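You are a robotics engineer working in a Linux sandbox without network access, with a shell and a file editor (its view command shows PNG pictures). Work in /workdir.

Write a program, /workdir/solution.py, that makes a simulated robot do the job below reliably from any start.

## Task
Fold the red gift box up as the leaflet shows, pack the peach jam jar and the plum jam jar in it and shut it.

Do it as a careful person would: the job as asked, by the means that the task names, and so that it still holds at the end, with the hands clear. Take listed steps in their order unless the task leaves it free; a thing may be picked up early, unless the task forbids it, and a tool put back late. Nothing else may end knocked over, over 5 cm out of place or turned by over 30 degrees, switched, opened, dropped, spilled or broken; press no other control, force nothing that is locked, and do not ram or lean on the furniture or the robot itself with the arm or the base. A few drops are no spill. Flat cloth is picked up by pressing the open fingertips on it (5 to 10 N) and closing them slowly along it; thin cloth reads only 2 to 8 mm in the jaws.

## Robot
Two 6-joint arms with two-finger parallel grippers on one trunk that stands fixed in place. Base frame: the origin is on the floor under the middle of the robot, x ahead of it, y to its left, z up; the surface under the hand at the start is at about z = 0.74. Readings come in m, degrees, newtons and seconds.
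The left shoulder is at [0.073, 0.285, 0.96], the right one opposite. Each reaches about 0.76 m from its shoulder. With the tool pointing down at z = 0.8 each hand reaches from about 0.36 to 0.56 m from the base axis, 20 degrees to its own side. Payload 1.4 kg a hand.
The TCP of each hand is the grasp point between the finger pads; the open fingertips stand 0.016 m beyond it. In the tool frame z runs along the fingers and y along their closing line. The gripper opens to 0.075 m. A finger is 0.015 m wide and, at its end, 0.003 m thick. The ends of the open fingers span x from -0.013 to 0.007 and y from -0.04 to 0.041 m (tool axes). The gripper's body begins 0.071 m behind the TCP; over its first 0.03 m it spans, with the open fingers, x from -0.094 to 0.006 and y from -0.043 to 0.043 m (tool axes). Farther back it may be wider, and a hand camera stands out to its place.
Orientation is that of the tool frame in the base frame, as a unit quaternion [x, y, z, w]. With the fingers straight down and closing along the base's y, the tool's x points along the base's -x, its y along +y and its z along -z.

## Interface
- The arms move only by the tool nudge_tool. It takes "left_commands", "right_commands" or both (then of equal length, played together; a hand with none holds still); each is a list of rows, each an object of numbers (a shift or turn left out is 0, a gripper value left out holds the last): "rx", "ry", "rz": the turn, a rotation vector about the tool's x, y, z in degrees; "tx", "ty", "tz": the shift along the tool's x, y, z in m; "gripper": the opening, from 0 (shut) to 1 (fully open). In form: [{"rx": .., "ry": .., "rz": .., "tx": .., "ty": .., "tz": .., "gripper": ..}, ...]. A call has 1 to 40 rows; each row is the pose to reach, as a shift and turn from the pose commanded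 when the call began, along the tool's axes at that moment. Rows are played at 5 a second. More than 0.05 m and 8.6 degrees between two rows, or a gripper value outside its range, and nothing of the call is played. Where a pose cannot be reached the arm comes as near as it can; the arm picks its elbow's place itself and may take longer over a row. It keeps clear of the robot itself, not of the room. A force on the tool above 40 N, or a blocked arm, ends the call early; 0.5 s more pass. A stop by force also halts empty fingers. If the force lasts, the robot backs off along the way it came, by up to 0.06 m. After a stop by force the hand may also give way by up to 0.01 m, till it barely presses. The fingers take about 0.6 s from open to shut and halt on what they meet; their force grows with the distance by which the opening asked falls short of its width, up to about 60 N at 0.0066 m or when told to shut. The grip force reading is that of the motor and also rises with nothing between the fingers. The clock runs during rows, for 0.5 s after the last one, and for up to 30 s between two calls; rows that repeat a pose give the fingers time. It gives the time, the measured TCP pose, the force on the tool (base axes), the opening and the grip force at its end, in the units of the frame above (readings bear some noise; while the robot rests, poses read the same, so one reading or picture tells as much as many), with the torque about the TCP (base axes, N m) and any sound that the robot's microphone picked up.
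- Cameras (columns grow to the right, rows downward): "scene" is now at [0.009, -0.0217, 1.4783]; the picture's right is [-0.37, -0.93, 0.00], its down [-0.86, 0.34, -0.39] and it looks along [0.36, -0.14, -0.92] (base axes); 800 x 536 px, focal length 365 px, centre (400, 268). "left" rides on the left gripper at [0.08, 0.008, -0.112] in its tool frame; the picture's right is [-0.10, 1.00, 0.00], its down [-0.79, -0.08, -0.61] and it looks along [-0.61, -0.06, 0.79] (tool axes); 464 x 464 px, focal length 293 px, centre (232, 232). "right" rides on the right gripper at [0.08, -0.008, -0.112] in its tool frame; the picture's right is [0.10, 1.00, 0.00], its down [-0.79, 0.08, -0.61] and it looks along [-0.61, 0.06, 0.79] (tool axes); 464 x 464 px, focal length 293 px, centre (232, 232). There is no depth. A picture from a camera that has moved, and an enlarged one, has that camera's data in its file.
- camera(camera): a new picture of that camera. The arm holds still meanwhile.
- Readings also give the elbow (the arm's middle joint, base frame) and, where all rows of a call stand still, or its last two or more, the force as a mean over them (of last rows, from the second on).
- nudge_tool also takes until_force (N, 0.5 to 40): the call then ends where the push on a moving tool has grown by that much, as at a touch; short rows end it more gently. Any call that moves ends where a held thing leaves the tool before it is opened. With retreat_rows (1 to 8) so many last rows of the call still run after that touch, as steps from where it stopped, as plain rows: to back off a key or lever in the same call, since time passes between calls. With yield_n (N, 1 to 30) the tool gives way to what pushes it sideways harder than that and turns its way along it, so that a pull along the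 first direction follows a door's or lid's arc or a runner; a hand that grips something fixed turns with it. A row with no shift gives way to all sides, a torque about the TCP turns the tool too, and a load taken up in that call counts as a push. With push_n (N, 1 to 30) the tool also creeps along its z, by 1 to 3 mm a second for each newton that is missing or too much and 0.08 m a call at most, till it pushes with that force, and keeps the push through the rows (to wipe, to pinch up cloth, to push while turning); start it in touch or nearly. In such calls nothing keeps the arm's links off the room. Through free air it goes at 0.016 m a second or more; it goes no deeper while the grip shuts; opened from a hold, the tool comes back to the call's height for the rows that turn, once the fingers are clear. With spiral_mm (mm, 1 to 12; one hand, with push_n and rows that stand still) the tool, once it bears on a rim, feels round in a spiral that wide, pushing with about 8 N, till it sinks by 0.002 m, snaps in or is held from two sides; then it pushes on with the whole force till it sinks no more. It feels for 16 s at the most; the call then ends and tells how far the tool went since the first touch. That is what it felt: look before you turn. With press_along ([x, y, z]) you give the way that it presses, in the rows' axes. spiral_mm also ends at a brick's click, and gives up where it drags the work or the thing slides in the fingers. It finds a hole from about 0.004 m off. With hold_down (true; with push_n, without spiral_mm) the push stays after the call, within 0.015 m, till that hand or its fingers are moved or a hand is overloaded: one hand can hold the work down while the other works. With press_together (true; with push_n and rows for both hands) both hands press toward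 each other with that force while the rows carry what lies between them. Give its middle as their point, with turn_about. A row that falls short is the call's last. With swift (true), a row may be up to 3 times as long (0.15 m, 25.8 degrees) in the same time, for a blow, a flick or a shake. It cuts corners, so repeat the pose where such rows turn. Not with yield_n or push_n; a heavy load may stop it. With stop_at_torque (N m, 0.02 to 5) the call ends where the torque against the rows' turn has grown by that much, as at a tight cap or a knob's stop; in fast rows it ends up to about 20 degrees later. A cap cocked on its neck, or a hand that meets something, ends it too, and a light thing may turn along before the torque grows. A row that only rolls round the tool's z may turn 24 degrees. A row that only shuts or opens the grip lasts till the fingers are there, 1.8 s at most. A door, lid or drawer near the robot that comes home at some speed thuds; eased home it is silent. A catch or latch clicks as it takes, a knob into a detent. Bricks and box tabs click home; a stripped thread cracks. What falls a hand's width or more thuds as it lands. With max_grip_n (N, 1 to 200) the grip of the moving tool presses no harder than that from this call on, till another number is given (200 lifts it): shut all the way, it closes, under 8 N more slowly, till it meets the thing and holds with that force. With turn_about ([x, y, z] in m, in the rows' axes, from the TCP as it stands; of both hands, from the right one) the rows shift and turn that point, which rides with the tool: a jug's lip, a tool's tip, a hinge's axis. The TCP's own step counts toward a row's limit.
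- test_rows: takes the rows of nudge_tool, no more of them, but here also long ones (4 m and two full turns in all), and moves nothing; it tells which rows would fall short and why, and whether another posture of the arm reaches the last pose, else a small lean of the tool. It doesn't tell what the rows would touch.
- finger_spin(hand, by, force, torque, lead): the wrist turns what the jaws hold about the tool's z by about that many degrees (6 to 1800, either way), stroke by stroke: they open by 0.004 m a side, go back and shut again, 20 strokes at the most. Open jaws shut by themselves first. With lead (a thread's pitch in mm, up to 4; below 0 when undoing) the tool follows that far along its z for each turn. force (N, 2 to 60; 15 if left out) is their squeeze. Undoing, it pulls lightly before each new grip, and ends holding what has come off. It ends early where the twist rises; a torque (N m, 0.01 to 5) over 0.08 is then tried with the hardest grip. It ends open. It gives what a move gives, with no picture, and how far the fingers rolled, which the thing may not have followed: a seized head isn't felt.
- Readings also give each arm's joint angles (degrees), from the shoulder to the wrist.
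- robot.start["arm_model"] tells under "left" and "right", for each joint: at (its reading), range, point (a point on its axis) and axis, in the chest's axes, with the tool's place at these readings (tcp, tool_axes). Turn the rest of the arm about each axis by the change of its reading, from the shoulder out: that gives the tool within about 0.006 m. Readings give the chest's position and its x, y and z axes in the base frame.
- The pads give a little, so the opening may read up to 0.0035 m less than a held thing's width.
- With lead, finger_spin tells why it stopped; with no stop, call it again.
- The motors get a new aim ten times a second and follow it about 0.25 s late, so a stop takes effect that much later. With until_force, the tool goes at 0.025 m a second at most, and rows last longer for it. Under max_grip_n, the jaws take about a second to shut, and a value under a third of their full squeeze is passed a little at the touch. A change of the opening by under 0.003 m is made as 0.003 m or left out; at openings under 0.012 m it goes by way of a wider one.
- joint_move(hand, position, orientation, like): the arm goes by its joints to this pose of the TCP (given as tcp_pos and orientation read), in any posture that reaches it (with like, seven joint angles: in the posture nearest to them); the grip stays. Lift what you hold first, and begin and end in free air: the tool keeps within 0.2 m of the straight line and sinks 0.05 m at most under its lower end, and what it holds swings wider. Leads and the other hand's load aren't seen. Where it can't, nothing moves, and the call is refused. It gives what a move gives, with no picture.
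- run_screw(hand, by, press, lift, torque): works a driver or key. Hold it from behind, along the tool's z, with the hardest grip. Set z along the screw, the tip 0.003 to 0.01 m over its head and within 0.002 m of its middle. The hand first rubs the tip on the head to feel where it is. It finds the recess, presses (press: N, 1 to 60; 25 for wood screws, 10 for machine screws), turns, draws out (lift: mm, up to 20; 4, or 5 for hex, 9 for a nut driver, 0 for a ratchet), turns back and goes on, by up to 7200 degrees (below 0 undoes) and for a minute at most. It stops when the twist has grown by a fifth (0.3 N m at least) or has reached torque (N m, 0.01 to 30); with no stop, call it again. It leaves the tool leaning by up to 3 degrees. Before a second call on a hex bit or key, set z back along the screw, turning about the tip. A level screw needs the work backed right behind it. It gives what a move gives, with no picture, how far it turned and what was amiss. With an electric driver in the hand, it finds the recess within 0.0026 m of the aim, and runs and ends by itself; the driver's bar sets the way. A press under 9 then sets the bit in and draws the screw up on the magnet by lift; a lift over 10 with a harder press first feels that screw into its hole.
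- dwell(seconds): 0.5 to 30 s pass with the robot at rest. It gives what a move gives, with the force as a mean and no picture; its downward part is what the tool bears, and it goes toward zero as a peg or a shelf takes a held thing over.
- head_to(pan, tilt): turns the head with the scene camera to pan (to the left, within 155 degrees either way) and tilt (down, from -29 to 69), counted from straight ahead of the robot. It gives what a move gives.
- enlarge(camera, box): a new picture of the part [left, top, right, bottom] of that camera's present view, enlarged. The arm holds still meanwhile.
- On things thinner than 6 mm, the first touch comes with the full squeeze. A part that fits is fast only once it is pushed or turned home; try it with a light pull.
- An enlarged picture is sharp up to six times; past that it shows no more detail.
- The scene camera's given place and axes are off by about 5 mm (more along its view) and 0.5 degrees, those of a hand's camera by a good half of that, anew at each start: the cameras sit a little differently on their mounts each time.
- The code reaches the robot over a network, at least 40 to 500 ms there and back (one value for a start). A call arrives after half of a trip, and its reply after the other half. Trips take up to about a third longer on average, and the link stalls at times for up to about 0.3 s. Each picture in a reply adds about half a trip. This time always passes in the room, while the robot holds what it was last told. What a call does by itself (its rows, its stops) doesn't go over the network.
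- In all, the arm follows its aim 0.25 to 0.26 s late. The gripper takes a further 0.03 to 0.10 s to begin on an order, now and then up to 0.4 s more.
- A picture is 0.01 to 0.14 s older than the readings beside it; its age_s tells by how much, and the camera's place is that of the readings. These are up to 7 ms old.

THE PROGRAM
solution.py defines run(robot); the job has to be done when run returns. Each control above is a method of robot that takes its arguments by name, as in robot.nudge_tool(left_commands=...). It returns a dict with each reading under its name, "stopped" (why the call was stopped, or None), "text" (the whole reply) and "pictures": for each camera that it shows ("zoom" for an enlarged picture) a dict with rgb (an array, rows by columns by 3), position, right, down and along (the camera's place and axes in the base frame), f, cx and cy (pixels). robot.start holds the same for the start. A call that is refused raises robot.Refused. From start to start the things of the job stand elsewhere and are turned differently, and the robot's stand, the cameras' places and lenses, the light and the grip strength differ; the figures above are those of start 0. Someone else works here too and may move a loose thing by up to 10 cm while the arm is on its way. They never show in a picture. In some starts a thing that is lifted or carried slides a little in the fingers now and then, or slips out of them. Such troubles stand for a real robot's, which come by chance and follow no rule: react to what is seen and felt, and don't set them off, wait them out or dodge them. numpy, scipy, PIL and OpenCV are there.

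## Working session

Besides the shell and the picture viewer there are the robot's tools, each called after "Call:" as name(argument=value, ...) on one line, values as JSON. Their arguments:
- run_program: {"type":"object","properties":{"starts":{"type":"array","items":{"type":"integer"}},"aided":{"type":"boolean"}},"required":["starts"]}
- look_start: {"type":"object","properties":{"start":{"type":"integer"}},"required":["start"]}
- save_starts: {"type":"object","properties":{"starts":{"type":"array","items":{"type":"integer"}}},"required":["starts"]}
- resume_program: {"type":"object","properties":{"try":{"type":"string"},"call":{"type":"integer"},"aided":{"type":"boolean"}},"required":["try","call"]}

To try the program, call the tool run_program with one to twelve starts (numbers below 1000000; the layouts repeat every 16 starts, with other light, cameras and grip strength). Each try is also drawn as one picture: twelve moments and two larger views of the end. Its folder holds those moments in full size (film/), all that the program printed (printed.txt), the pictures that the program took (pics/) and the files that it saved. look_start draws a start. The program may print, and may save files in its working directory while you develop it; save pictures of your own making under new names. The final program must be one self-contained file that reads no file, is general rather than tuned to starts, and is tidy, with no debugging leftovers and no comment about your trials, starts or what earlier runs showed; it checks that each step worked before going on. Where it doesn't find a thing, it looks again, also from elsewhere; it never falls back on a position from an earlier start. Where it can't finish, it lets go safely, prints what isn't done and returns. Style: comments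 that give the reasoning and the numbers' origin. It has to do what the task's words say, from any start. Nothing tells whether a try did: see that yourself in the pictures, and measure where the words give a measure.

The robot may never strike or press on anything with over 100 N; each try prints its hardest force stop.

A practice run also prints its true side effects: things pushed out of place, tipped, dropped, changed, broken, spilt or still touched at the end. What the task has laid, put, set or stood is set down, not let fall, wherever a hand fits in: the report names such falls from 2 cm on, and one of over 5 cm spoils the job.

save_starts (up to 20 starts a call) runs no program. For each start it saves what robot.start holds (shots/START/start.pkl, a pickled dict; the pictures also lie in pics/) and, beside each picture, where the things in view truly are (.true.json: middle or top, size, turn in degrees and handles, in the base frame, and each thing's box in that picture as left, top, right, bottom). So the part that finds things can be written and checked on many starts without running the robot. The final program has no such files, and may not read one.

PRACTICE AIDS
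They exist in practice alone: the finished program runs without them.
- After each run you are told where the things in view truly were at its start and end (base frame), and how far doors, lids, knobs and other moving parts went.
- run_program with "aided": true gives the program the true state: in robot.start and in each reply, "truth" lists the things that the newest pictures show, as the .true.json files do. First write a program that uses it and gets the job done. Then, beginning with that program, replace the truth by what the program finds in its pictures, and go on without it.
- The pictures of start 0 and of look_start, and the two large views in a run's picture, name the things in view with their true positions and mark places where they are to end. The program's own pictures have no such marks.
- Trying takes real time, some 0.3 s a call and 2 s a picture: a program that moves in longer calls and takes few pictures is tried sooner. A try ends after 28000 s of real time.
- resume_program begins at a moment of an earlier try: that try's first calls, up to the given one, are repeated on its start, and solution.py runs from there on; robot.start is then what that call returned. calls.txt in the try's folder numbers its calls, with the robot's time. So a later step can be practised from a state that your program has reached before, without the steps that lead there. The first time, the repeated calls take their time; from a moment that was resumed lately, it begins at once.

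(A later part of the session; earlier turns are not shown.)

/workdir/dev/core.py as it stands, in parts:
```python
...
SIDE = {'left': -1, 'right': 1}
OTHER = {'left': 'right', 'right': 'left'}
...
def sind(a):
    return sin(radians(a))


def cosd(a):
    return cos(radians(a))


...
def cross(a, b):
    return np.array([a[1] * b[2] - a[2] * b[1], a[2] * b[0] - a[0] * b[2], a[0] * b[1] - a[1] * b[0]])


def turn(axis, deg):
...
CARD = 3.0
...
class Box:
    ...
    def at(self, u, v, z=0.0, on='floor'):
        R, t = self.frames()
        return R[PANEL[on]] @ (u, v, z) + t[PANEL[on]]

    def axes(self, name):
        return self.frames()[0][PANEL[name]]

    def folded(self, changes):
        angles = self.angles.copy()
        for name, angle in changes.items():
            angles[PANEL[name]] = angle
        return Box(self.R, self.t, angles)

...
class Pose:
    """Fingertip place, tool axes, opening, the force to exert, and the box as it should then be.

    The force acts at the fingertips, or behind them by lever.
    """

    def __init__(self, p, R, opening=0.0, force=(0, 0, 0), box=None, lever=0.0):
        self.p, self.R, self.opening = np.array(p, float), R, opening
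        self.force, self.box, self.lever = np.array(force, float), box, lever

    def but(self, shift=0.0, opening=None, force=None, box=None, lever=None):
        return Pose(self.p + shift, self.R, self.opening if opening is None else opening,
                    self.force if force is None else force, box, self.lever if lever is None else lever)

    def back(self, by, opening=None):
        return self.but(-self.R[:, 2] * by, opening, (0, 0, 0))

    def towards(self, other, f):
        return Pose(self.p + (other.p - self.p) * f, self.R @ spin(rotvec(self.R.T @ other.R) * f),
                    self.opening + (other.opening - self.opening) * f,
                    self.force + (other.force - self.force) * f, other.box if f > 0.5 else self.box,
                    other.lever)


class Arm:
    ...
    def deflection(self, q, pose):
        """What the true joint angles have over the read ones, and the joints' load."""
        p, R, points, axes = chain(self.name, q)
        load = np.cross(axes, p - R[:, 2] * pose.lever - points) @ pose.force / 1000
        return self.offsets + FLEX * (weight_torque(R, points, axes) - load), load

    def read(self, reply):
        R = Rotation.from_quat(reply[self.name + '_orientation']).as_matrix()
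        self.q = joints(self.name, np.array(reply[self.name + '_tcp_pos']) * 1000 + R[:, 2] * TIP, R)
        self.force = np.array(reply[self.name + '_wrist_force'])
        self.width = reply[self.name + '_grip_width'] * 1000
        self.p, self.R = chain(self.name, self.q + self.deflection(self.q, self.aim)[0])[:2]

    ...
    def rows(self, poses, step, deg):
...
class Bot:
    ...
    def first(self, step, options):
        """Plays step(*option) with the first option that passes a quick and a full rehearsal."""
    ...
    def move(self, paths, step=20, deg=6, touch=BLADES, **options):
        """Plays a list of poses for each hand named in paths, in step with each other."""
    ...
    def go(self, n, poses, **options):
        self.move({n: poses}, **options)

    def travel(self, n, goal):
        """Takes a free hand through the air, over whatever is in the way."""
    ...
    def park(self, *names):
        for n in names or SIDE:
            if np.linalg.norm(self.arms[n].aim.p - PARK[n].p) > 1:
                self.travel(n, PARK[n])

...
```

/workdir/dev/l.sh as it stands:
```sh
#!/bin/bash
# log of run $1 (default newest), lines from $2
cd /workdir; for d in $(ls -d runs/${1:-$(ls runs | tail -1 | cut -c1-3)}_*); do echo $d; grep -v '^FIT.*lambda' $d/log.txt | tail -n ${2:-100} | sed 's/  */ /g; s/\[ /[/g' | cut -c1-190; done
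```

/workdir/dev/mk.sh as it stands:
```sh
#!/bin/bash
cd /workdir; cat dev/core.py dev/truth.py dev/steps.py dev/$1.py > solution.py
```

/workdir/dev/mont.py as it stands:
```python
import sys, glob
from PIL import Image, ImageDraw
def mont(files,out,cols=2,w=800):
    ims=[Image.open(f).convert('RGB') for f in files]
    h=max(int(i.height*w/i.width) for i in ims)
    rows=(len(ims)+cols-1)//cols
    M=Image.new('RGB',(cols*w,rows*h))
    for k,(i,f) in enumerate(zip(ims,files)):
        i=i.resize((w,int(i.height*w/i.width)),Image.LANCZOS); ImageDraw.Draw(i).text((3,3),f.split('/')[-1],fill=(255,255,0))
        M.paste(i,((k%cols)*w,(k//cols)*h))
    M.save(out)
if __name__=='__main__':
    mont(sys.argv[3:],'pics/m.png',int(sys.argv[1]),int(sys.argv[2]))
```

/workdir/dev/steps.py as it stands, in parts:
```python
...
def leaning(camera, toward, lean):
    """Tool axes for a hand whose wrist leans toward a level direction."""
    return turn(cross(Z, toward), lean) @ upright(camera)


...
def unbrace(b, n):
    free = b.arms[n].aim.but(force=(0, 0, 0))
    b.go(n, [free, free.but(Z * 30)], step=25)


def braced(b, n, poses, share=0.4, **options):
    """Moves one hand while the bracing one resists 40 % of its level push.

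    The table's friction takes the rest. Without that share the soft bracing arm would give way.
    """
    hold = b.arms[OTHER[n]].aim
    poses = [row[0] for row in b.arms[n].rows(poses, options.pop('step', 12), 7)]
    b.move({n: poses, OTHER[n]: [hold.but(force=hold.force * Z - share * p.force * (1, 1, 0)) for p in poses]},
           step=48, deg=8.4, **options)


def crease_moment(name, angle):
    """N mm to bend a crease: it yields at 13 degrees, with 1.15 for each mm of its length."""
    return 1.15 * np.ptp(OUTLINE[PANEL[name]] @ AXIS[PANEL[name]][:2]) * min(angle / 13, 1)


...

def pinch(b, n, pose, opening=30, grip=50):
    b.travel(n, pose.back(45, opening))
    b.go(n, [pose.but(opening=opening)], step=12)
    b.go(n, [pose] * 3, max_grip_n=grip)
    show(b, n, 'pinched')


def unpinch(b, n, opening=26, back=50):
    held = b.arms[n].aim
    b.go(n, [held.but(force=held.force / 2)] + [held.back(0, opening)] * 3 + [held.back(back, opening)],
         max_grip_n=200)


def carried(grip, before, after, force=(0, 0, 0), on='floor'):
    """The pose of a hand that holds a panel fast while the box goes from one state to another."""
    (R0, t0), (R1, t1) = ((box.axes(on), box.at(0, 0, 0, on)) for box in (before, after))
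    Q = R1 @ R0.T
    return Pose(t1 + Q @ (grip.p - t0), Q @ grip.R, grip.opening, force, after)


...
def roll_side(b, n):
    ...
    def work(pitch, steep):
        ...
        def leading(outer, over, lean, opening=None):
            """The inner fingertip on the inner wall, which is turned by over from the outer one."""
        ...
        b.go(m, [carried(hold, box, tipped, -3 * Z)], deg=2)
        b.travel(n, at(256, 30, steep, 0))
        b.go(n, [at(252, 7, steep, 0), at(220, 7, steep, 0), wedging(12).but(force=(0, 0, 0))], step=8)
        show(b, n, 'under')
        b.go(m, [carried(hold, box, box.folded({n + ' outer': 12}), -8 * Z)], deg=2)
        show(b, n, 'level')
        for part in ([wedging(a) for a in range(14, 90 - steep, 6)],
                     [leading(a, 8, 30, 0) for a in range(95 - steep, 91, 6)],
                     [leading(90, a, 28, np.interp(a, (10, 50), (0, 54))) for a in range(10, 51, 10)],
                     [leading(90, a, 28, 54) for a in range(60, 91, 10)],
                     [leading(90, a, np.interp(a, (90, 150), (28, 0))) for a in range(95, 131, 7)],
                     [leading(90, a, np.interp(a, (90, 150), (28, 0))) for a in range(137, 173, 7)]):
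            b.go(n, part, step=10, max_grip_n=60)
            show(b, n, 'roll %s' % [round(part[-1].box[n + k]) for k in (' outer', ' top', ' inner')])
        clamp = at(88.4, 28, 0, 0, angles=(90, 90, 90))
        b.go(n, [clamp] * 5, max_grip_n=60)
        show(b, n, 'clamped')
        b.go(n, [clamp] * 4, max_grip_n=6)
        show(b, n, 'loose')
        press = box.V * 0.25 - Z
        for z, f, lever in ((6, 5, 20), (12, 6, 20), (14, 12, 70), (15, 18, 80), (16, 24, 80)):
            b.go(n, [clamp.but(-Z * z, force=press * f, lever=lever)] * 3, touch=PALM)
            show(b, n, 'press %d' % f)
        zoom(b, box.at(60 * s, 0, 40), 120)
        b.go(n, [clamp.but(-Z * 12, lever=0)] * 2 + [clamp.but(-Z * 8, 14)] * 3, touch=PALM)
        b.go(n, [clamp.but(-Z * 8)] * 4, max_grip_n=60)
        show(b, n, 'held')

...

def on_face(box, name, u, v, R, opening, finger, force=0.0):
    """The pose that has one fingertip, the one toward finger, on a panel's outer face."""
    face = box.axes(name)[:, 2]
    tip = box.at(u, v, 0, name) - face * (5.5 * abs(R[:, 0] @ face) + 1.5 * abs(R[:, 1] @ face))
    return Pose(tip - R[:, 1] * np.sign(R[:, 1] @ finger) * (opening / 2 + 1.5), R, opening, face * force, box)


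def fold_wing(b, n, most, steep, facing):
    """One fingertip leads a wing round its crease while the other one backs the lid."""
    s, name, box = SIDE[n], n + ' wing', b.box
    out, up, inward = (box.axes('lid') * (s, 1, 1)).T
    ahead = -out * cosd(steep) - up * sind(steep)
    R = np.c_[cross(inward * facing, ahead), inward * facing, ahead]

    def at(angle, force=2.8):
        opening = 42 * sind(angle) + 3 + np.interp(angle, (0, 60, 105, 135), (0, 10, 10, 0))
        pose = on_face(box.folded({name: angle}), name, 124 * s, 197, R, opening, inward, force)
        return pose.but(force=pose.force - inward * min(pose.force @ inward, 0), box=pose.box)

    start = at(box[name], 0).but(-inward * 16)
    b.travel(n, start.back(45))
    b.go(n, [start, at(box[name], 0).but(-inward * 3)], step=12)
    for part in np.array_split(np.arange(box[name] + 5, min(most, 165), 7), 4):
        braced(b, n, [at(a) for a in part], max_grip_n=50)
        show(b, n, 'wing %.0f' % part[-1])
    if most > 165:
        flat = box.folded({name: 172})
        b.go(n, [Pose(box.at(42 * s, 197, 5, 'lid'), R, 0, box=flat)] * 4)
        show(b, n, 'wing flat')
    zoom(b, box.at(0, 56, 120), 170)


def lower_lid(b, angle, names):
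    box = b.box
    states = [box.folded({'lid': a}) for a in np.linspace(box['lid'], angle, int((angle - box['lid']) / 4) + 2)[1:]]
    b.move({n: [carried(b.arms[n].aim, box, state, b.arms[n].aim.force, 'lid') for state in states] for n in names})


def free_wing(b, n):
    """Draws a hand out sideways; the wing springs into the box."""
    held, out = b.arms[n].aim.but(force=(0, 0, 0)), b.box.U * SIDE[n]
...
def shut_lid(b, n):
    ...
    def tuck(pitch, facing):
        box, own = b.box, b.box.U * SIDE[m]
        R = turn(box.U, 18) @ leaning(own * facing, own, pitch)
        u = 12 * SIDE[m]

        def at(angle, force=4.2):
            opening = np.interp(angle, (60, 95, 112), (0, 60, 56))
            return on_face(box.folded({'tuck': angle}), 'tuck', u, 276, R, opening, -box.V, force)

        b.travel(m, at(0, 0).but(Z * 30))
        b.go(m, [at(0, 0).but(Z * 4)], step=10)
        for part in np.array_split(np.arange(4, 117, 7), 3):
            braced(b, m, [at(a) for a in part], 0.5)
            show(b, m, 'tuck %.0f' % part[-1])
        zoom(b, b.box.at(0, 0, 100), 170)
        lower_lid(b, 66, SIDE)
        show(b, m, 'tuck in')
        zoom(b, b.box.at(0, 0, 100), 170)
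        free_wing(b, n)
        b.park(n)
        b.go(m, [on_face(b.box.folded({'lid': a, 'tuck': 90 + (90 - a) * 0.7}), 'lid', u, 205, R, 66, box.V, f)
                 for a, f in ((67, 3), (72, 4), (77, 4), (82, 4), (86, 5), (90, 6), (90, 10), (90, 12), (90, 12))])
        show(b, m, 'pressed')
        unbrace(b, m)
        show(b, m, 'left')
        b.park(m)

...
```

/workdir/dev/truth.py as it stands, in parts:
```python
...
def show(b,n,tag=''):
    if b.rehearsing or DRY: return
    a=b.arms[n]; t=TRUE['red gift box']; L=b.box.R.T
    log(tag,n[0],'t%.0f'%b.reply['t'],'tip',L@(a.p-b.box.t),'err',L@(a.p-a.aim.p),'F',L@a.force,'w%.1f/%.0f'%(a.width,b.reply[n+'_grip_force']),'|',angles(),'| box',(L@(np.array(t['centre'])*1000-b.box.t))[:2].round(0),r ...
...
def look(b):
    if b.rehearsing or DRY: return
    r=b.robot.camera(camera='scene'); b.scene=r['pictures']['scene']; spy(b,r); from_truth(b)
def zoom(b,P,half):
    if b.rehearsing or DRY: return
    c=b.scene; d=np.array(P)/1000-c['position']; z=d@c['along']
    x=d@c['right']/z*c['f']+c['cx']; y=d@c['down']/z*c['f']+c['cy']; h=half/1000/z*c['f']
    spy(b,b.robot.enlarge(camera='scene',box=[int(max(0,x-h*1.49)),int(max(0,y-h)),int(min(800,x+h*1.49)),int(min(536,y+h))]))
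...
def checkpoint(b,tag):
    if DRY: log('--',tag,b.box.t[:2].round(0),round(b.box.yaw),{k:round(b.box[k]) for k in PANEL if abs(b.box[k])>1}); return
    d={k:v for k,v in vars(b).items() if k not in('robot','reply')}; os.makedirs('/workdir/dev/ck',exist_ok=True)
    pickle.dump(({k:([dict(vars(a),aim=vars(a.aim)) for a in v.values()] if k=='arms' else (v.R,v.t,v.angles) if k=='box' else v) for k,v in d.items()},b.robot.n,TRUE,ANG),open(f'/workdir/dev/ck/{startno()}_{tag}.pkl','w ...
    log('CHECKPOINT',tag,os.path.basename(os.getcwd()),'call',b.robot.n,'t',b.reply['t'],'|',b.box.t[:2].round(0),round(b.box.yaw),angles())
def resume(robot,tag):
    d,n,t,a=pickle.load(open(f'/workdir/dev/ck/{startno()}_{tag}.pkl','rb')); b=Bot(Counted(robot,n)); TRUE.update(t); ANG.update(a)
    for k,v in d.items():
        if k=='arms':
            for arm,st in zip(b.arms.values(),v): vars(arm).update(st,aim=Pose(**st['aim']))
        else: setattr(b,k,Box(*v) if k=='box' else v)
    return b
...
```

View /workdir/pics/m.png

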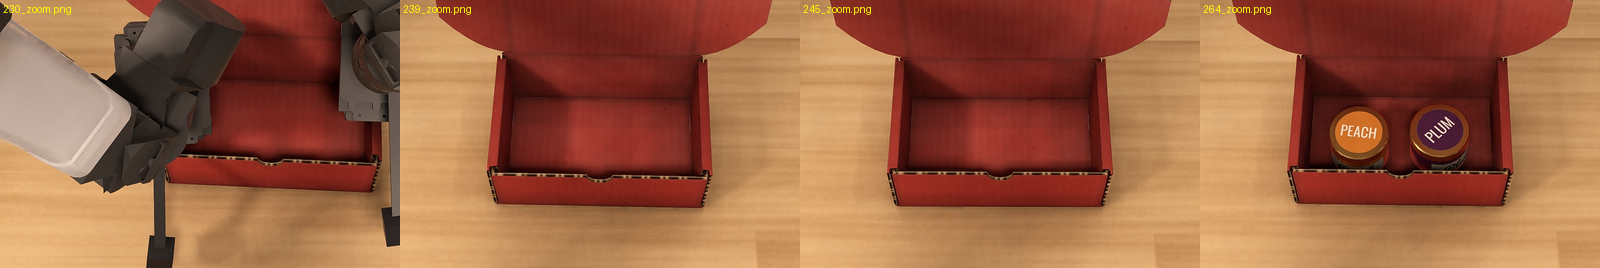

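```bash
cd /workdir && export OMP_NUM_THREADS=1
cat > dev/m3.py <<'E'


def main(robot):
    b = resume(robot,'packed')
    shut_lid(b,'right'); look(b); zoom(b,b.box.at(0,0,40),120); checkpoint(b,'shut')
E
dev/mk.sh m3; WHY=shut_lid python3 dev/dry.py 2 | cut -c1-170 | grep -v "ball0 " | tail -29
```

```text
WHY quick other arm  tip [-12. -57. 166.] tip [ 42.   2. 116.] balls (np.int64(46), np.int64(55)) d=13 [('tuck', 1097), ('braced', 619)] {'back': 89, 'lid': 48, 'tuck': 1
WHY quick joint limit  left [ 32.   2. 119.  31.  76. 119.] tip [-12. -49. 206.] [('tuck', 1094), ('travel', 466)] {'back': 89, 'lid': 48, 'left outer': 90, 'left inner':
WHY quick other arm  tip [-12. -50. 179.] balls (np.int64(46), np.int64(55)) d=-10 [('second_wing', 1083), ('tuck', 1095)] {'back': 89, 'lid': 48, 'left outer': 90, 'left
WHY quick joint limit  left [ 44.  11.  99.  57. 100. 130.] tip [-12. -50. 205.] [('tuck', 1094), ('travel', 466)] {'back': 89, 'lid': 48, 'left outer': 90, 'left inner':
WHY quick box  left ball44 [-56.  10. -84.] d=-1.8 tuck tip [-54.  46. 143.] right ball36 [ -8.  10. -84.] d=6.9 right wing tip [ 42.  57. 142.] [('fold_wing', 1039), ('b
WHY quick other arm  tip [-12. -50. 178.] tip [ 42.   2. 116.] balls (np.int64(46), np.int64(55)) d=7 [('tuck', 1097), ('braced', 619)] {'back': 89, 'lid': 48, 'left oute
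WHY quick joint limit  left [ 37.   4. 112.  41.  86. 122.] tip [-12. -50. 206.] [('tuck', 1094), ('travel', 466)] {'back': 89, 'lid': 48, 'left outer': 90, 'left inner':
WHY quick other arm  tip [-12. -57. 166.] tip [ 42.   2. 116.] balls (np.int64(46), np.int64(55)) d=13 [('tuck', 1097), ('braced', 619)] {'back': 89, 'lid': 48, 'tuck': 1
WHY quick joint limit  left [ 32.   2. 119.  31.  76. 119.] tip [-12. -49. 206.] [('tuck', 1094), ('travel', 466)] {'back': 89, 'lid': 48, 'left outer': 90, 'left inner':
WHY quick other arm  tip [-12. -50. 179.] balls (np.int64(46), np.int64(55)) d=-10 [('second_wing', 1083), ('tuck', 1095)] {'back': 89, 'lid': 48, 'left outer': 90, 'left
WHY quick joint limit  left [ 44.  11.  99.  57. 100. 130.] tip [-12. -50. 205.] [('tuck', 1094), ('travel', 466)] {'back': 89, 'lid': 48, 'left outer': 90, 'left inner':
WHY quick other arm  tip [-12. -50. 178.] tip [ 42.   2. 116.] balls (np.int64(46), np.int64(55)) d=7 [('tuck', 1097), ('braced', 619)] {'back': 89, 'lid': 48, 'left oute
WHY quick joint limit  left [ 37.   4. 112.  41.  86. 122.] tip [-12. -50. 206.] [('tuck', 1094), ('travel', 466)] {'back': 89, 'lid': 48, 'left outer': 90, 'left inner':
WHY quick other arm  tip [-12. -57. 166.] tip [ 42.   2. 116.] balls (np.int64(46), np.int64(55)) d=13 [('tuck', 1097), ('braced', 619)] {'back': 89, 'lid': 48, 'tuck': 1
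WHY quick joint limit  left [ 32.   2. 119.  31.  76. 119.] tip [-12. -49. 206.] [('tuck', 1094), ('travel', 466)] {'back': 89, 'lid': 48, 'left outer': 90, 'left inner':
WHY quick other arm  tip [-12. -50. 179.] balls (np.int64(46), np.int64(55)) d=-10 [('second_wing', 1083), ('tuck', 1095)] {'back': 89, 'lid': 48, 'left outer': 90, 'left
WHY quick joint limit  left [ 44.  11.  99.  57. 100. 130.] tip [-12. -50. 205.] [('tuck', 1094), ('travel', 466)] {'back': 89, 'lid': 48, 'left outer': 90, 'left inner':
WHY quick other arm  tip [-12. -50. 178.] tip [ 42.   2. 116.] balls (np.int64(46), np.int64(55)) d=7 [('tuck', 1097), ('braced', 619)] {'back': 89, 'lid': 48, 'left oute
WHY quick joint limit  left [ 37.   4. 112.  41.  86. 122.] tip [-12. -50. 206.] [('tuck', 1094), ('travel', 466)] {'back': 89, 'lid': 48, 'left outer': 90, 'left inner':
WHY quick other arm  tip [-12. -57. 166.] tip [ 42.   2. 116.] balls (np.int64(46), np.int64(55)) d=13 [('tuck', 1097), ('braced', 619)] {'back': 89, 'lid': 48, 'tuck': 1
WHY quick joint limit  left [ 32.   2. 119.  31.  76. 119.] tip [-12. -49. 206.] [('tuck', 1094), ('travel', 466)] {'back': 89, 'lid': 48, 'left outer': 90, 'left inner':
WHY quick other arm  tip [-12. -50. 179.] balls (np.int64(46), np.int64(55)) d=-10 [('second_wing', 1083), ('tuck', 1095)] {'back': 89, 'lid': 48, 'left outer': 90, 'left
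WHY quick joint limit  left [ 44.  11.  99.  57. 100. 130.] tip [-12. -50. 205.] [('tuck', 1094), ('travel', 466)] {'back': 89, 'lid': 48, 'left outer': 90, 'left inner':
WHY quick box  left ball44 [-56.  10. -84.] d=-2.2 tuck tip [-68.  45. 143.] right ball36 [ -8.  10. -84.] d=6.9 right wing tip [ 42.  57. 142.] [('fold_wing', 1039), ('b
Error Unfit('box') ['run', 'main', 'shut_lid'] 386
FIT shut_lid.hold [26] 
    no {'shut_lid.first_wing:box': 7, 'shut_lid.first_wing:joint limit': 1}

rows 27 calls 4 sim~ 9.0 cpu 4
```

```bash
cd /workdir && export OMP_NUM_THREADS=1 && python3 - <<'E'
s=open('dev/steps.py').read()
s=s.replace("u = 12 * SIDE[m]","u = 42 * SIDE[m]")
s=s.replace('''                     [leading(90, a, 28, np.interp(a, (10, 50), (0, 54))) for a in range(10, 51, 10)],
                     [leading(90, a, 28, 54) for a in range(60, 91, 10)],
                     [leading(90, a, np.interp(a, (90, 150), (28, 0))) for a in range(95, 131, 7)],''','''                     [leading(90, a, 28, np.interp(a, (10, 50), (0, 70))) for a in range(10, 51, 10)],
                     [leading(90, a, 28, np.interp(a, (80, 100), (70, 56))) for a in range(60, 101, 10)],
                     [leading(90, a, np.interp(a, (100, 150), (28, 0))) for a in range(109, 131, 7)],''').replace("np.interp(a, (90, 150), (28, 0))) for a in range(137","np.interp(a, (100, 150), (28, 0))) for a in range(137")
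open('dev/steps.py','w').write(s)
E
dev/mk.sh m3; WHY=shut_lid python3 dev/dry.py 2 | cut -c1-170 | grep -v "ball0 " | tail -12
```

```text
WHY quick joint limit  left [ 47.  17. 128.  -5. 104. -55.] tip [-42. -21.  91.] right [ 27.  41. 154. -86.  74.  99.] tip [ 42. -10.  97.] [('tuck', 1100), ('lower_lid',
WHY quick joint limit  left [ 32.   1. 115.  41.  84. 118.] tip [-42. -50. 206.] [('tuck', 1094), ('travel', 466)] {'back': 89, 'lid': 48, 'left outer': 90, 'left inner':
WHY quick joint limit  left [ 43.  14. 136. -16.  93. -59.] tip [-42. -21.  91.] right [ 27.  41. 154. -86.  74.  99.] tip [ 42. -10.  97.] [('tuck', 1100), ('lower_lid',
WHY quick joint limit  left [ 28.   2. 132.  26.  75. 114.] tip [-42. -60. 162.] right [ 24.  23. 146. -48.  70. 105.] tip [ 42.   2. 116.] [('tuck', 1097), ('braced', 61
WHY quick other arm  tip [-42. -50. 179.] balls (np.int64(46), np.int64(55)) d=-3 [('second_wing', 1083), ('tuck', 1095)] {'back': 89, 'lid': 48, 'left outer': 90, 'left 
WHY quick joint limit  left [ 40.   7. 104.  55.  99. 126.] tip [-42. -50. 205.] [('tuck', 1094), ('travel', 466)] {'back': 89, 'lid': 48, 'left outer': 90, 'left inner':
WHY quick box  left ball44 [-56.  10. -84.] d=-2.2 tuck tip [-68.  45. 143.] right ball36 [ -8.  10. -84.] d=6.9 right wing tip [ 42.  57. 142.] [('fold_wing', 1039), ('b
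Error Unfit('box') ['run', 'main', 'shut_lid'] 386
FIT shut_lid.hold [26] 
    no {'shut_lid.first_wing:box': 7, 'shut_lid.first_wing:joint limit': 1}

rows 27 calls 4 sim~ 9.0 cpu 5
```

```bash
cd /workdir && export OMP_NUM_THREADS=1 && python3 - <<'E'
s=open('dev/steps.py').read()
i=s.index("def on_face(")
s=s[:i]+'''def on_face(box, name, u, v, R, opening, finger, force=0.0):
    """The pose that has one fingertip, the one toward finger, on a panel's outer face."""
    face = box.axes(name)[:, 2]
    tip = box.at(u, v, 0, name) - face * (5.5 * abs(R[:, 0] @ face) + 1.5 * abs(R[:, 1] @ face))
    return Pose(tip - R[:, 1] * np.sign(R[:, 1] @ finger) * (opening / 2 + 1.5), R, opening, face * force, box)


def fork(box, name, u, v, R, margin, force):
    """One fingertip pushes a flap of the lid; the other one stays a margin behind the lid."""
    inward = box.axes('lid')[:, 2]
    shut = on_face(box, name, u, v, R, 0, inward)
    opening = max(((shut.p - box.at(0, 180, 0, 'lid')) @ inward + margin) / abs(R[:, 1] @ inward), 0)
    pose = on_face(box, name, u, v, R, opening, inward, force)
    return pose.but(force=pose.force - inward * min(pose.force @ inward, 0) * (margin < 3), box=box)


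def fold_wing(b, n, steep, facing):
    """Leads a wing round its crease and clamps it flat on the lid."""
    s, name, box = SIDE[n], n + ' wing', b.box
    out, up, inward = (box.axes('lid') * (s, 1, 1)).T
    ahead = -out * cosd(steep) - up * sind(steep)
    R = np.c_[cross(inward * facing, ahead), inward * facing, ahead]

    def at(angle, force=2.8):
        return fork(box.folded({name: angle}), name, 122 * s, 195, R, np.interp(angle, (105, 135), (12, 0)), force)

    start = at(box[name], 0)
    b.travel(n, start.but(-inward * 16).back(45))
    b.go(n, [start.but(-inward * 16), start.but(-inward * 3)], step=12)
    for part in np.array_split(np.arange(box[name] + 5, 165, 7), 4):
        braced(b, n, [at(a) for a in part], max_grip_n=50)
        show(b, n, 'wing %.0f' % part[-1])
    b.go(n, [Pose(box.at(42 * s, 195, 5, 'lid'), R, 0, box=box.folded({name: 172}))] * 4)
    show(b, n, 'wing flat')
    zoom(b, box.at(0, 56, 120), 170)


def lower_lid(b, angle, names):
    box = b.box
    states = [box.folded({'lid': a}) for a in np.linspace(box['lid'], angle, int((angle - box['lid']) / 4) + 2)[1:]]
    b.move({n: [carried(b.arms[n].aim, box, state, b.arms[n].aim.force, 'lid') for state in states] for n in names})


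def free_wing(b, n):
    """Draws a hand out sideways; the wing springs into the box."""
    loose, out = b.arms[n].aim.but(opening=20, force=(0, 0, 0)), b.box.U * SIDE[n]
    b.go(n, [loose] * 2 + [loose.but(out * 75, box=b.box.folded({n + ' wing': 92}))], step=12, max_grip_n=200)
    show(b, n, 'wing free')


def shut_lid(b, n):
    m = OTHER[n]
    postures = [(steep, facing) for steep in (30, 40, 20, 50) for facing in (1, -1)]

    def hold(pitch):
        grip = Pose(b.box.at(90 * SIDE[m], -15, 35), leaning(-b.box.V, -b.box.V, pitch))
        pinch(b, m, grip, 32)
        b.go(m, [grip.but(force=-8 * Z)])

    def first_wing(*posture):
        fold_wing(b, n, *posture)
        unpinch(b, m, 32, 60)
        b.first(second_wing, postures)

    def second_wing(*posture):
        fold_wing(b, m, *posture)
        lower_lid(b, 47, SIDE)
        show(b, n, 'lowered')
        zoom(b, b.box.at(0, 0, 100), 170)
        free_wing(b, m)
        b.first(tuck, [(pitch, facing) for pitch in (15, 25, 0) for facing in (1, -1)])

    def tuck(pitch, facing):
        box, own = b.box, b.box.U * SIDE[m]
        R = turn(box.U, 18) @ leaning(own * facing, own, pitch)
        u = 42 * SIDE[m]

        def at(angle, force=4.4):
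            return fork(box.folded({'tuck': angle}), 'tuck', u, 273, R, np.interp(angle, (90, 116), (12, 0)), force)

        b.travel(m, at(0, 0).but(Z * 30))
        b.go(m, [at(0, 0).but(Z * 4)], step=10)
        for part in np.array_split(np.arange(6, 119, 7), 3):
            braced(b, m, [at(a) for a in part], 0.5)
            show(b, m, 'tuck %.0f' % part[-1])
        b.go(m, [at(118).but(force=-3 * Z)] * 2)
        zoom(b, b.box.at(0, 0, 100), 170)
        free_wing(b, n)
        lower_lid(b, 65, [m])
        show(b, m, 'tuck in')
        zoom(b, b.box.at(0, 0, 100), 170)
        b.go(m, [on_face(b.box.folded({'lid': a, 'tuck': 90 + (90 - a) * 0.7}), 'lid', u, 200, R, 66, box.V, f)
                 for a, f in ((66, 3), (68, 3), (72, 4), (77, 4), (82, 4), (86, 5), (90, 6), (90, 10), (90, 12), (90, 12))])
        show(b, m, 'pressed')
        unbrace(b, m)
        show(b, m, 'left')
        b.park()

    b.first(hold, [(pitch,) for pitch in (26, 32, 20)])
    b.first(first_wing, postures)
'''
open('dev/steps.py','w').write(s)
E
dev/mk.sh m3; WHY=shut_lid python3 dev/dry.py 2 | cut -c1-170 | grep -v "ball0 " | tail -12
```

```text
WHY full box  left ball1 [ 4. -7. -2.] d=-1.0 left wing tip [-86.   9. 105.] [('tuck', 1096), ('travel', 474)] {'back': 89, 'lid': 47, 'left outer': 90, 'left inner': 99,
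WHY full box  left ball1 [ 4. -7. -2.] d=-0.3 lid tip [-86.  13. 108.] [('tuck', 1096), ('travel', 474)] {'back': 89, 'lid': 47, 'left outer': 90, 'left inner': 99, 'righ
WHY quick box  left ball1 [ 4. -7. -2.] d=-1.0 left wing tip [-86.   9. 105.] [('tuck', 1096), ('travel', 474)] {'back': 89, 'lid': 47, 'left outer': 90, 'left inner': 99
WHY quick box  left ball1 [ 4. -7. -2.] d=-0.3 lid tip [-86.  13. 108.] [('tuck', 1096), ('travel', 474)] {'back': 89, 'lid': 47, 'left outer': 90, 'left inner': 99, 'rig
FIT shut_lid.hold [26] 
    no {'shut_lid.first_wing:box': 1}
FIT shut_lid.first_wing [30, -1] 
FIT shut_lid.second_wing [30, 1] 
FIT shut_lid.tuck [15, 1] 
-- shut [407.   5.] -91 {'front': 89, 'back': 89, 'lid': 90, 'tuck': 90, 'left front ear': 90, 'left back ear': 90, 'left outer': 90, 'left top': 81, 'left inner': 99, 'l

rows 299 calls 33 sim~ 89.5 cpu 2
```

Call:
resume_program(try="053_start2", call=219, aided=true)

```text
start 2: the program ran to its end; ended at 646 s after 40 calls; force stops 0; side effects: none; picture: runs/054_start2/film.png
truly, at the start (base frame, m): red gift box middle [0.408, -0.059, 0.741], turned -94.0 degrees; peach jam jar middle [0.488, 0.273, 0.761], turned -65.0 degrees; red gift box inside top [0.412, -0.059, 0.743], turned -94.0 degrees; plum jam jar middle [0.243, -0.339, 0.761], turned -74.0 degrees; red gift box right front ear middle [0.312, -0.168, 0.741], turned to -0.0 degrees (shut 90.0, open 0.0); red gift box right wall top middle [0.397, -0.223, 0.741], turned to 0.0 degrees (shut 90.0, open 0.0); red gift box right inner wall middle [0.395, -0.26, 0.741], turned to 0.0 degrees (shut 90.0, open 0.0); red gift box right outer wall middle [0.4, -0.186, 0.741], turned to -0.0 degrees (shut 90.0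, open 0.0); red gift box right back ear middle [0.489, -0.179, 0.741], turned to 0.0 degrees (shut 90.0, open 0.0); red gift box front wall middle [0.318, -0.053, 0.741], turned to 0.0 degrees (shut 90.0, open 0.0); red gift box back wall middle [0.498, -0.064, 0.741], turned to -0.0 degrees (shut 90.0, open 0.0); red gift box right lid wing middle [0.58, -0.177, 0.741], turned to 0.0 degrees (shut 90.0, open 0.0); red gift box left front ear middle [0.326, 0.062, 0.741], turned to -0.0 degrees (shut 90.0, open 0.0); red gift box lid middle [0.587, -0.07, 0.741], turned to -0.0 degrees (shut 90.0, open 0.0); red gift box left outer wall middle [0.416, 0.069, 0.741], turned to -0.0 degrees (shut 90.0, open 0.0); red gift box left back ear middle [0.504, 0.051, 0.741], turned to 0.0 degrees (shut 90.0, open 0.0)
truly, at the end (base frame, m): red gift box middle [0.384, 0.015, 0.742], turned -92.0 degrees; peach jam jar middle [0.38, 0.053, 0.764], turned -98.0 degrees; plum jam jar middle [0.382, -0.02, 0.764], turned -45.0 degrees; red gift box left lid wing middle [0.401, 0.121, 0.845], turned to -8.2 degrees (shut 90.0, open 0.0); red gift box right lid wing middle [0.393, -0.093, 0.845], turned to -8.9 degrees (shut 90.0, open 0.0); red gift box left wall top middle [0.387, 0.105, 0.809], turned to 94.4 degrees (shut 90.0, open 0.0); red gift box left front ear middle [0.356, 0.106, 0.774], turned to 89.5 degrees (shut 90.0, open 0.0); red gift box left outer wall middle [0.387, 0.108, 0.776], turned to 89.6 degrees (shut 90.0, open 0.0); red gift box left inner wall middle [0.387, 0.101, 0.776], turned to 85.0 degrees (shut 90.0, open 0.0); red gift box right wall top middle [0.38, -0.075, 0.809], turned to 94.9 degrees (shut 90.0, open 0.0); red gift box left back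 ear middle [0.418, 0.103, 0.774], turned to 89.5 degrees (shut 90.0, open 0.0); red gift box right front ear middle [0.348, -0.074, 0.774], turned to 89.5 degrees (shut 90.0, open 0.0); red gift box right outer wall middle [0.38, -0.079, 0.776], turned to 89.6 degrees (shut 90.0, open 0.0); red gift box right inner wall middle [0.38, -0.072, 0.775], turned to 85.3 degrees (shut 90.0, open 0.0)
truly, parts that move: red gift box right front ear turns from 90 (shut) to 0 (open) degrees: -0 at the start, -0 to 89.6 on the way, 89.5 at the end; red gift box right wall top turns from 90 (shut) to 0 (open) degrees: 0 at the start, 0 to 95.3 on the way, 94.9 at the end; red gift box right inner wall turns from 90 (shut) to 0 (open) degrees: 0 at the start, 0 to 107.9 on the way, 85.3 at the end; red gift box right outer wall turns from 90 (shut) to 0 (open) degrees: -0 at the start, -0 to 90 on the way, 89.6 at the end; red gift box right back ear turns from 90 (shut) to 0 (open) degrees: 0 at the start, 0 to 0 on the way, 0 at the end; red gift box front wall turns from 90 (shut) to 0 (open) degrees: 0 at the start, 0 to 89.5 on the way, 89.5 at the end; red gift box back wall turns from 90 (shut) to 0 (open) degrees: -0 at the start, -0 to 91.1 on the way, 91 at the end; red gift box right lid wing turns from 90 (shut) to 0 (open) degrees: 0 at the start, -24.9 to 19.4 on the way, -8.9 at the end
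```

```bash
cd /workdir; dev/l.sh 054 100 | sed 's/LFE=[0-9]* //; s/RFE=[0-9]* //; s/[LR]BE=[0-9]* //g; s/[LR][IOT]=[0-9]* //g';  python3 dev/mont.py 3 530 runs/054_start2/pics/*zoom.png
```

```text
runs/054_start2
FIT shut_lid.hold [26] 
pinched l t570 tip [-90.4 -16. 35.4] err [-0.4 -1. 0.4] F [-0.3 -0.8 -0.4] w8.8/46 | back=89 front=89 | box [0. 0.] 0 0
FIT shut_lid.first_wing [30, -1] 
wing 39 r t580 tip [116.2 55.8 138.2] err [0.4 -1.1 -1.9] F [2.8 3.3 -0.9] w33.7/0 | back=91 front=89 lid=6 RW=12 | box [0. -1.] 0 0
wing 81 r t581 tip [100.5 59.9 143.3] err [7.8 11.5 2.9] F [4.3 3.3 0.2] w50.7/0 | back=91 front=89 lid=7 RW=19 tuck=-4 | box [1. -2.] -1 1
wing 123 r t583 tip [70.4 61.6 146.6] err [6.3 15.5 6.1] F [2.6 2.4 1.2] w41.1/0 | back=91 front=89 lid=6 RW=16 tuck=-3 | box [0. -3.] -1 0
wing 158 r t585 tip [49.5 57.5 144.8] err [3.1 5. 4.5] F [1.2 -1.4 0.9] w18.4/0 | back=91 front=89 lid=6 RW=15 tuck=-2 | box [0. -3.] -1 0
wing flat r t586 tip [44.7 58.8 142.1] err [2.7 2. 2. ] F [0.2 1.3 0.4] w0.0/43 | back=91 front=89 lid=5 RW=16 | box [0. -3.] -1 0
FIT shut_lid.second_wing [30, 1] 
wing 40 l t599 tip [-112.4 51.7 137.9] err [3. -4.9 -2.2] F [-1.7 1.4 -0.1] w34.0/0 | back=91 LW=8 lid=4 RW=8 | box [3. -15.] 0 0
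wing 82 l t601 tip [-88.4 47.7 140.7] err [3.5 -0.6 0.3] F [-1. 3.1 0.4] w50.0/0 | back=91 LW=7 lid=5 RW=8 | box [5. -23.] 3 0
wing 124 l t602 tip [-61.7 51.1 143.2] err [1.7 5. 2.7] F [-0.2 2.9 -0.6] w39.8/0 | back=91 LW=4 lid=4 RW=10 | box [5. -25.] 4 0
wing 159 l t604 tip [-43.9 51.8 142. ] err [2.1 -1.1 1.8] F [-0.3 0.7 0.1] w17.7/0 | back=91 lid=3 RW=10 | box [5. -25.] 3 0
wing flat l t605 tip [-43.1 56.3 141.1] err [-1.1 -0.4 1.1] F [0.9 -0.6 0.7] w0.0/0 | back=91 lid=3 RW=10 | box [5. -25.] 3 0
lowered r t609 tip [42.7 6.8 147. ] err [0.7 2.3 31.1] F [7.7 -4.4 11.7] w0.0/43 | back=91 LW=3 lid=36 RW=15 | box [6. -29.] 2 0
wing free l t611 tip [-116.2 3.4 113.3] err [0.8 -1. -2.6] F [1.3 0. -1. ] w20.1/0 | lid=50 RW=3 | box [3. -26.] 3 0
FIT shut_lid.tuck [15, 1] 
tuck 41 l t623 tip [-47. -50.3 148.4] err [-5. -10.7 -9.2] F [0.5 1.2 1.2] w39.8/0 | back=91 LW=-4 lid=54 tuck=2 | box [3. -27.] 4 0
tuck 83 l t625 tip [-51.2 -30.2 132. ] err [-9.2 -5. -1.1] F [-1.8 -3.3 3.4] w57.1/0 | back=91 LW=-9 lid=61 RW=-4 | box [2. -20.] -1 0
tuck 118 l t626 tip [-45.4 -1.2 124. ] err [-3.4 13.4 7.8] F [-0.1 -0.9 1.5] w41.1/0 | LW=-10 lid=62 RW=-7 | box [4. -1.] -12 0
wing free r t630 tip [116.2 3.8 114. ] err [-0.8 -0.6 -1.9] F [0.2 -0.1 0.5] w20.1/0 | front=90 LW=-11 lid=66 RW=-8 | box [4. -3.] -1
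tuck in l t632 tip [-43.6 -18.8 94.1] err [-1.6 6.7 2.5] F [0.9 2. 3.5] w40.8/0 | front=90 LW=-24 lid=85 RW=-23 | box [4. -4.] -11 0
pressed l t635 tip [-38.3 -47.4 85.7] err [3.7 3.2 22.3] F [-1.7 -2.1 26.7] w64.9/0 | back=91 front=90 LW=-26 lid=88 RW=-25 | box [-3. -33.]
left l t637 tip [-41.8 -48.3 94.3] err [0.2 2.3 0.8] F [-0. 0.1 0.8] w65.6/0 | back=91 front=90 LW=-23 lid=84 RW=-22 | box [-3. -33.] 5 0
CHECKPOINT shut 054_start2 call 259 t 645.3 | [384. 15.] -92 LW=-8 RW=-9
```

View /workdir/pics/m.png

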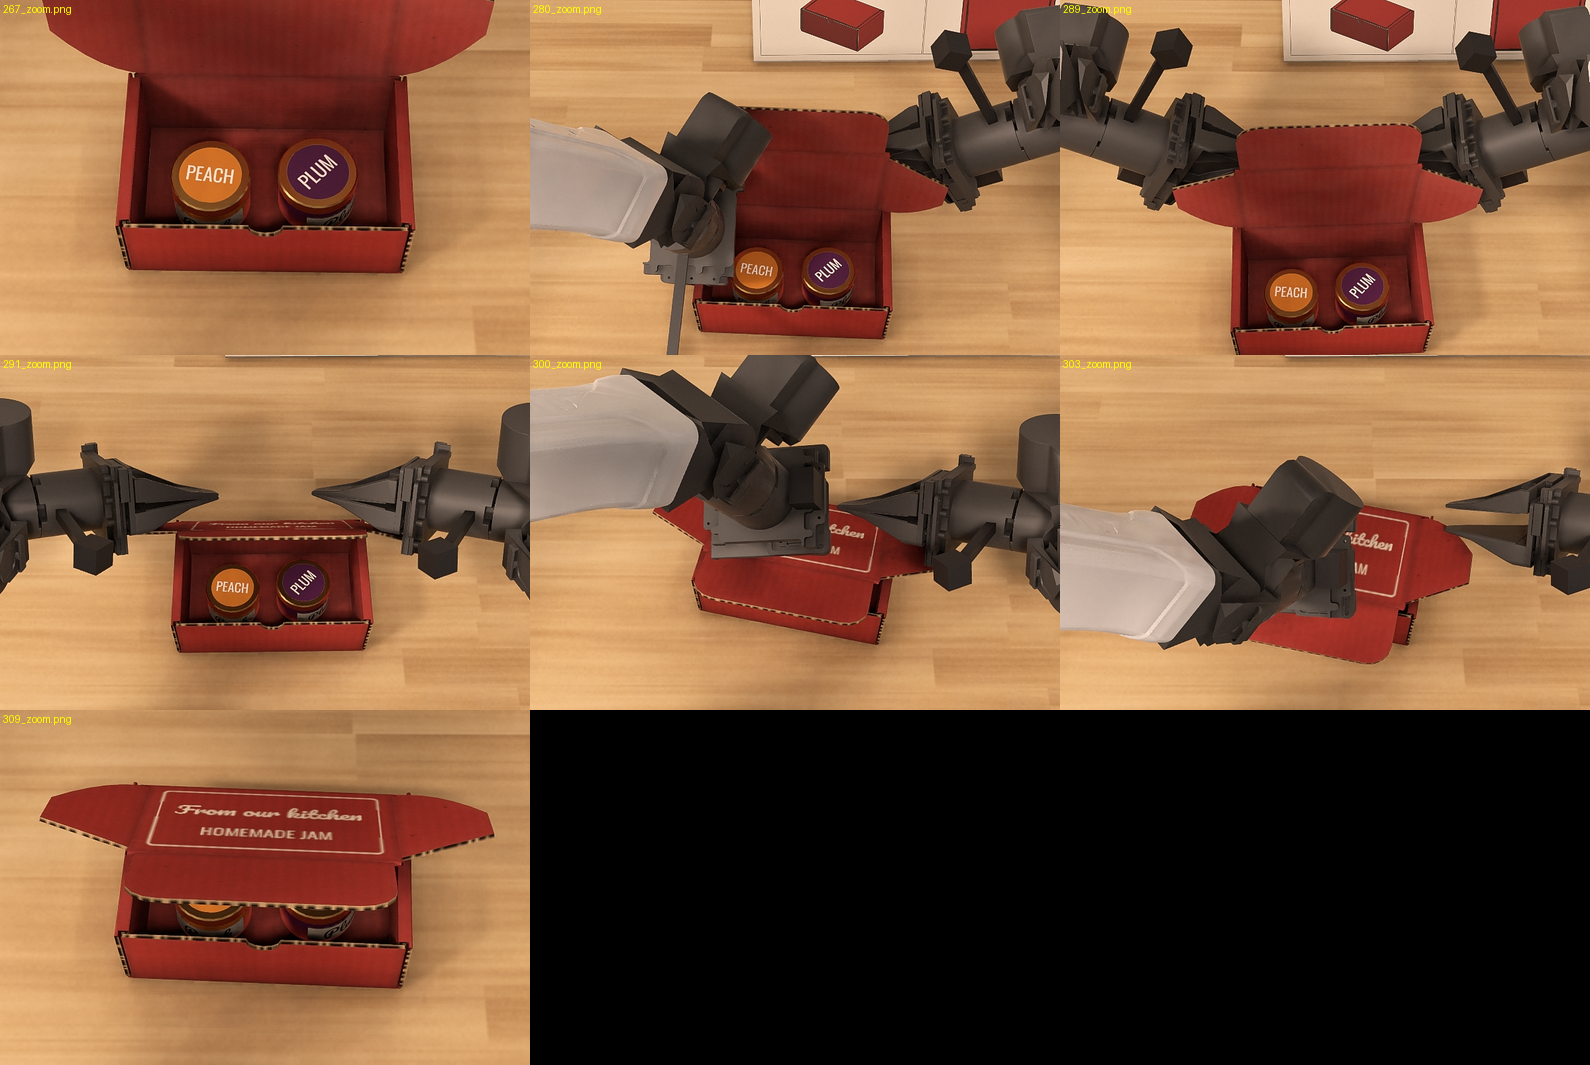

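```bash
cd /workdir && export OMP_NUM_THREADS=1
python3 - <<'E'
s=open('dev/core.py').read()
s=s.replace("The force acts at the fingertips, or behind them by lever.","The force acts at the fingertips, or away from them by lever.")
s=s.replace("p - R[:, 2] * pose.lever - points","p + pose.lever - points")
open('dev/core.py','w').write(s)
s=open('dev/steps.py').read()
s=s.replace("force=press * f, lever=lever)","force=press * f, lever=-clamp.R[:, 2] * lever)")
s=s.replace('''def braced(b, n, poses, share=0.4, **options):''','''def braced(b, n, poses, **options):''').replace("- share * p.force","- 0.4 * p.force")
s=s.replace('''def crease_moment(''','''def steadied(b, n, poses, share, **options):
    """Moves one hand while the other one, which has the work in its grip, resists that push."""
    hold = b.arms[OTHER[n]].aim
    poses = [row[0] for row in b.arms[n].rows(poses, 12, 7)]
    b.move({n: poses, OTHER[n]: [hold.but(force=-share * p.force, lever=p.p - hold.p) for p in poses]},
           step=48, deg=8.4, **options)


def crease_moment(''')
i=s.index("def fold_wing("); j=s.index("def lower_lid(")
s=s[:i]+'''def from_side(box, n, steep, facing):
    """Tool axes for a hand that lies in the lid's plane and points inward and toward its hinge."""
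    out, up, inward = (box.axes('lid') * (SIDE[n], 1, 1)).T
    ahead, closing = -out * cosd(steep) - up * sind(steep), inward * facing * SIDE[n]
    return np.c_[cross(closing, ahead), closing, ahead]


def fold_wing(b, n, steep, facing):
    """Leads a wing round its crease and clamps it flat on the lid."""
    s, name, box = SIDE[n], n + ' wing', b.box
    R, inward = from_side(box, n, steep, facing), box.axes('lid')[:, 2]

    def at(angle, force=2.6):
        pose = fork(box.folded({name: angle}), name, 127 * s, 190, R, np.interp(angle, (105, 135), (16, 0)), force)
        return pose.but(inward * np.interp(angle, (0, 20, 90, 135), (0, 5, 5, 0)), box=pose.box)

    start = at(box[name], 0)
    b.travel(n, start.but(-inward * 16).back(45))
    b.go(n, [start.but(-inward * 16), start.but(-inward * 3)], step=12)
    for part in np.array_split(np.arange(box[name] + 5, 165, 6), 6):
        steadied(b, n, [at(a) for a in part], 0.8, max_grip_n=50)
        show(b, n, 'wing %.0f' % part[-1])
    steadied(b, n, [Pose(box.at(40 * s, 190, 5, 'lid'), R, 0, box=box.folded({name: 172}))] * 4, 0)
    show(b, n, 'wing flat')
    zoom(b, box.at(0, 56, 120), 170)


'''+s[j:]
s=s.replace('''    def hold(pitch):
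        grip = Pose(b.box.at(90 * SIDE[m], -15, 35), leaning(-b.box.V, -b.box.V, pitch))
        pinch(b, m, grip, 32)
        b.go(m, [grip.but(force=-8 * Z)])
''','''    def hold(*posture):
        pinch(b, m, Pose(b.box.at(66 * SIDE[m], 205, CARD / 2, 'lid'), from_side(b.box, m, *posture)), 36)
''').replace("unpinch(b, m, 32, 60)","unpinch(b, m, 32, 85)").replace("b.first(hold, [(pitch,) for pitch in (26, 32, 20)])","b.first(hold, [(steep, facing) for steep in (45, 35) for facing in (-1, 1)])")
s=s.replace("for steep in (30, 40, 20, 50) for facing in (1, -1)]","for steep in (30, 40, 20, 50) for facing in (-1, 1)]")
s=s.replace("braced(b, m, [at(a) for a in part], 0.5)","steadied(b, m, [at(a) for a in part], 0.5)")
s=s.replace("    b.travel(n, pose.back(45, opening))\n    b.go(n, [pose.but(opening=opening)], step=12)","    b.travel(n, pose.back(depth, opening))\n    b.go(n, [pose.but(opening=opening)], step=12)").replace("def pinch(b, n, pose, opening=30, grip=50):","def pinch(b, n, pose, opening=30, depth=45, grip=50):").replace("*posture)), 36)","*posture)), 36, 70)")
open('dev/steps.py','w').write(s)
E
dev/mk.sh m3; WHY=shut_lid python3 dev/dry.py 2 | cut -c1-170 | grep -v "ball[01] " | tail -12
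```

```text
WHY quick joint limit  left [  2.  42.  87.  55.  18. -90.] tip [-127.   68.  135.] right [ 12.  41. 102.  14.  34. 114.] tip [ 40.  57. 135.] [('fold_wing', 1060), ('ste
WHY quick joint limit  left [ 2. 41. 86. 58. 48. 89.] tip [-127.   68.  135.] right [ 12.  41. 102.  14.  34. 114.] tip [ 40.  57. 135.] [('fold_wing', 1060), ('steadied'
WHY quick joint limit  left [ 11.  37.  79.  61.  47. -78.] tip [-127.   68.  135.] right [ 12.  41. 102.  14.  34. 114.] tip [ 40.  57. 135.] [('fold_wing', 1060), ('ste
WHY quick box  right ball47 [-80. -10. -84.] d=-0.1 tuck tip [ 46.  48. 135.] left ball44 [-56.  10. -84.] d=12.1 left wing tip [-66.  61. 150.] [('fold_wing', 1060), ('s
FIT shut_lid.hold [45, -1] 
    no {'shut_lid.first_wing:joint limit': 1, 'shut_lid.first_wing:box': 1}
FIT shut_lid.first_wing [40, -1] 
FIT shut_lid.second_wing [30, -1] 
FIT shut_lid.tuck [15, 1] 
-- shut [407.   5.] -91 {'front': 89, 'back': 89, 'lid': 90, 'tuck': 90, 'left front ear': 90, 'left back ear': 90, 'left outer': 90, 'left top': 81, 'left inner': 99, 'l

rows 284 calls 36 sim~ 89.2 cpu 2
```

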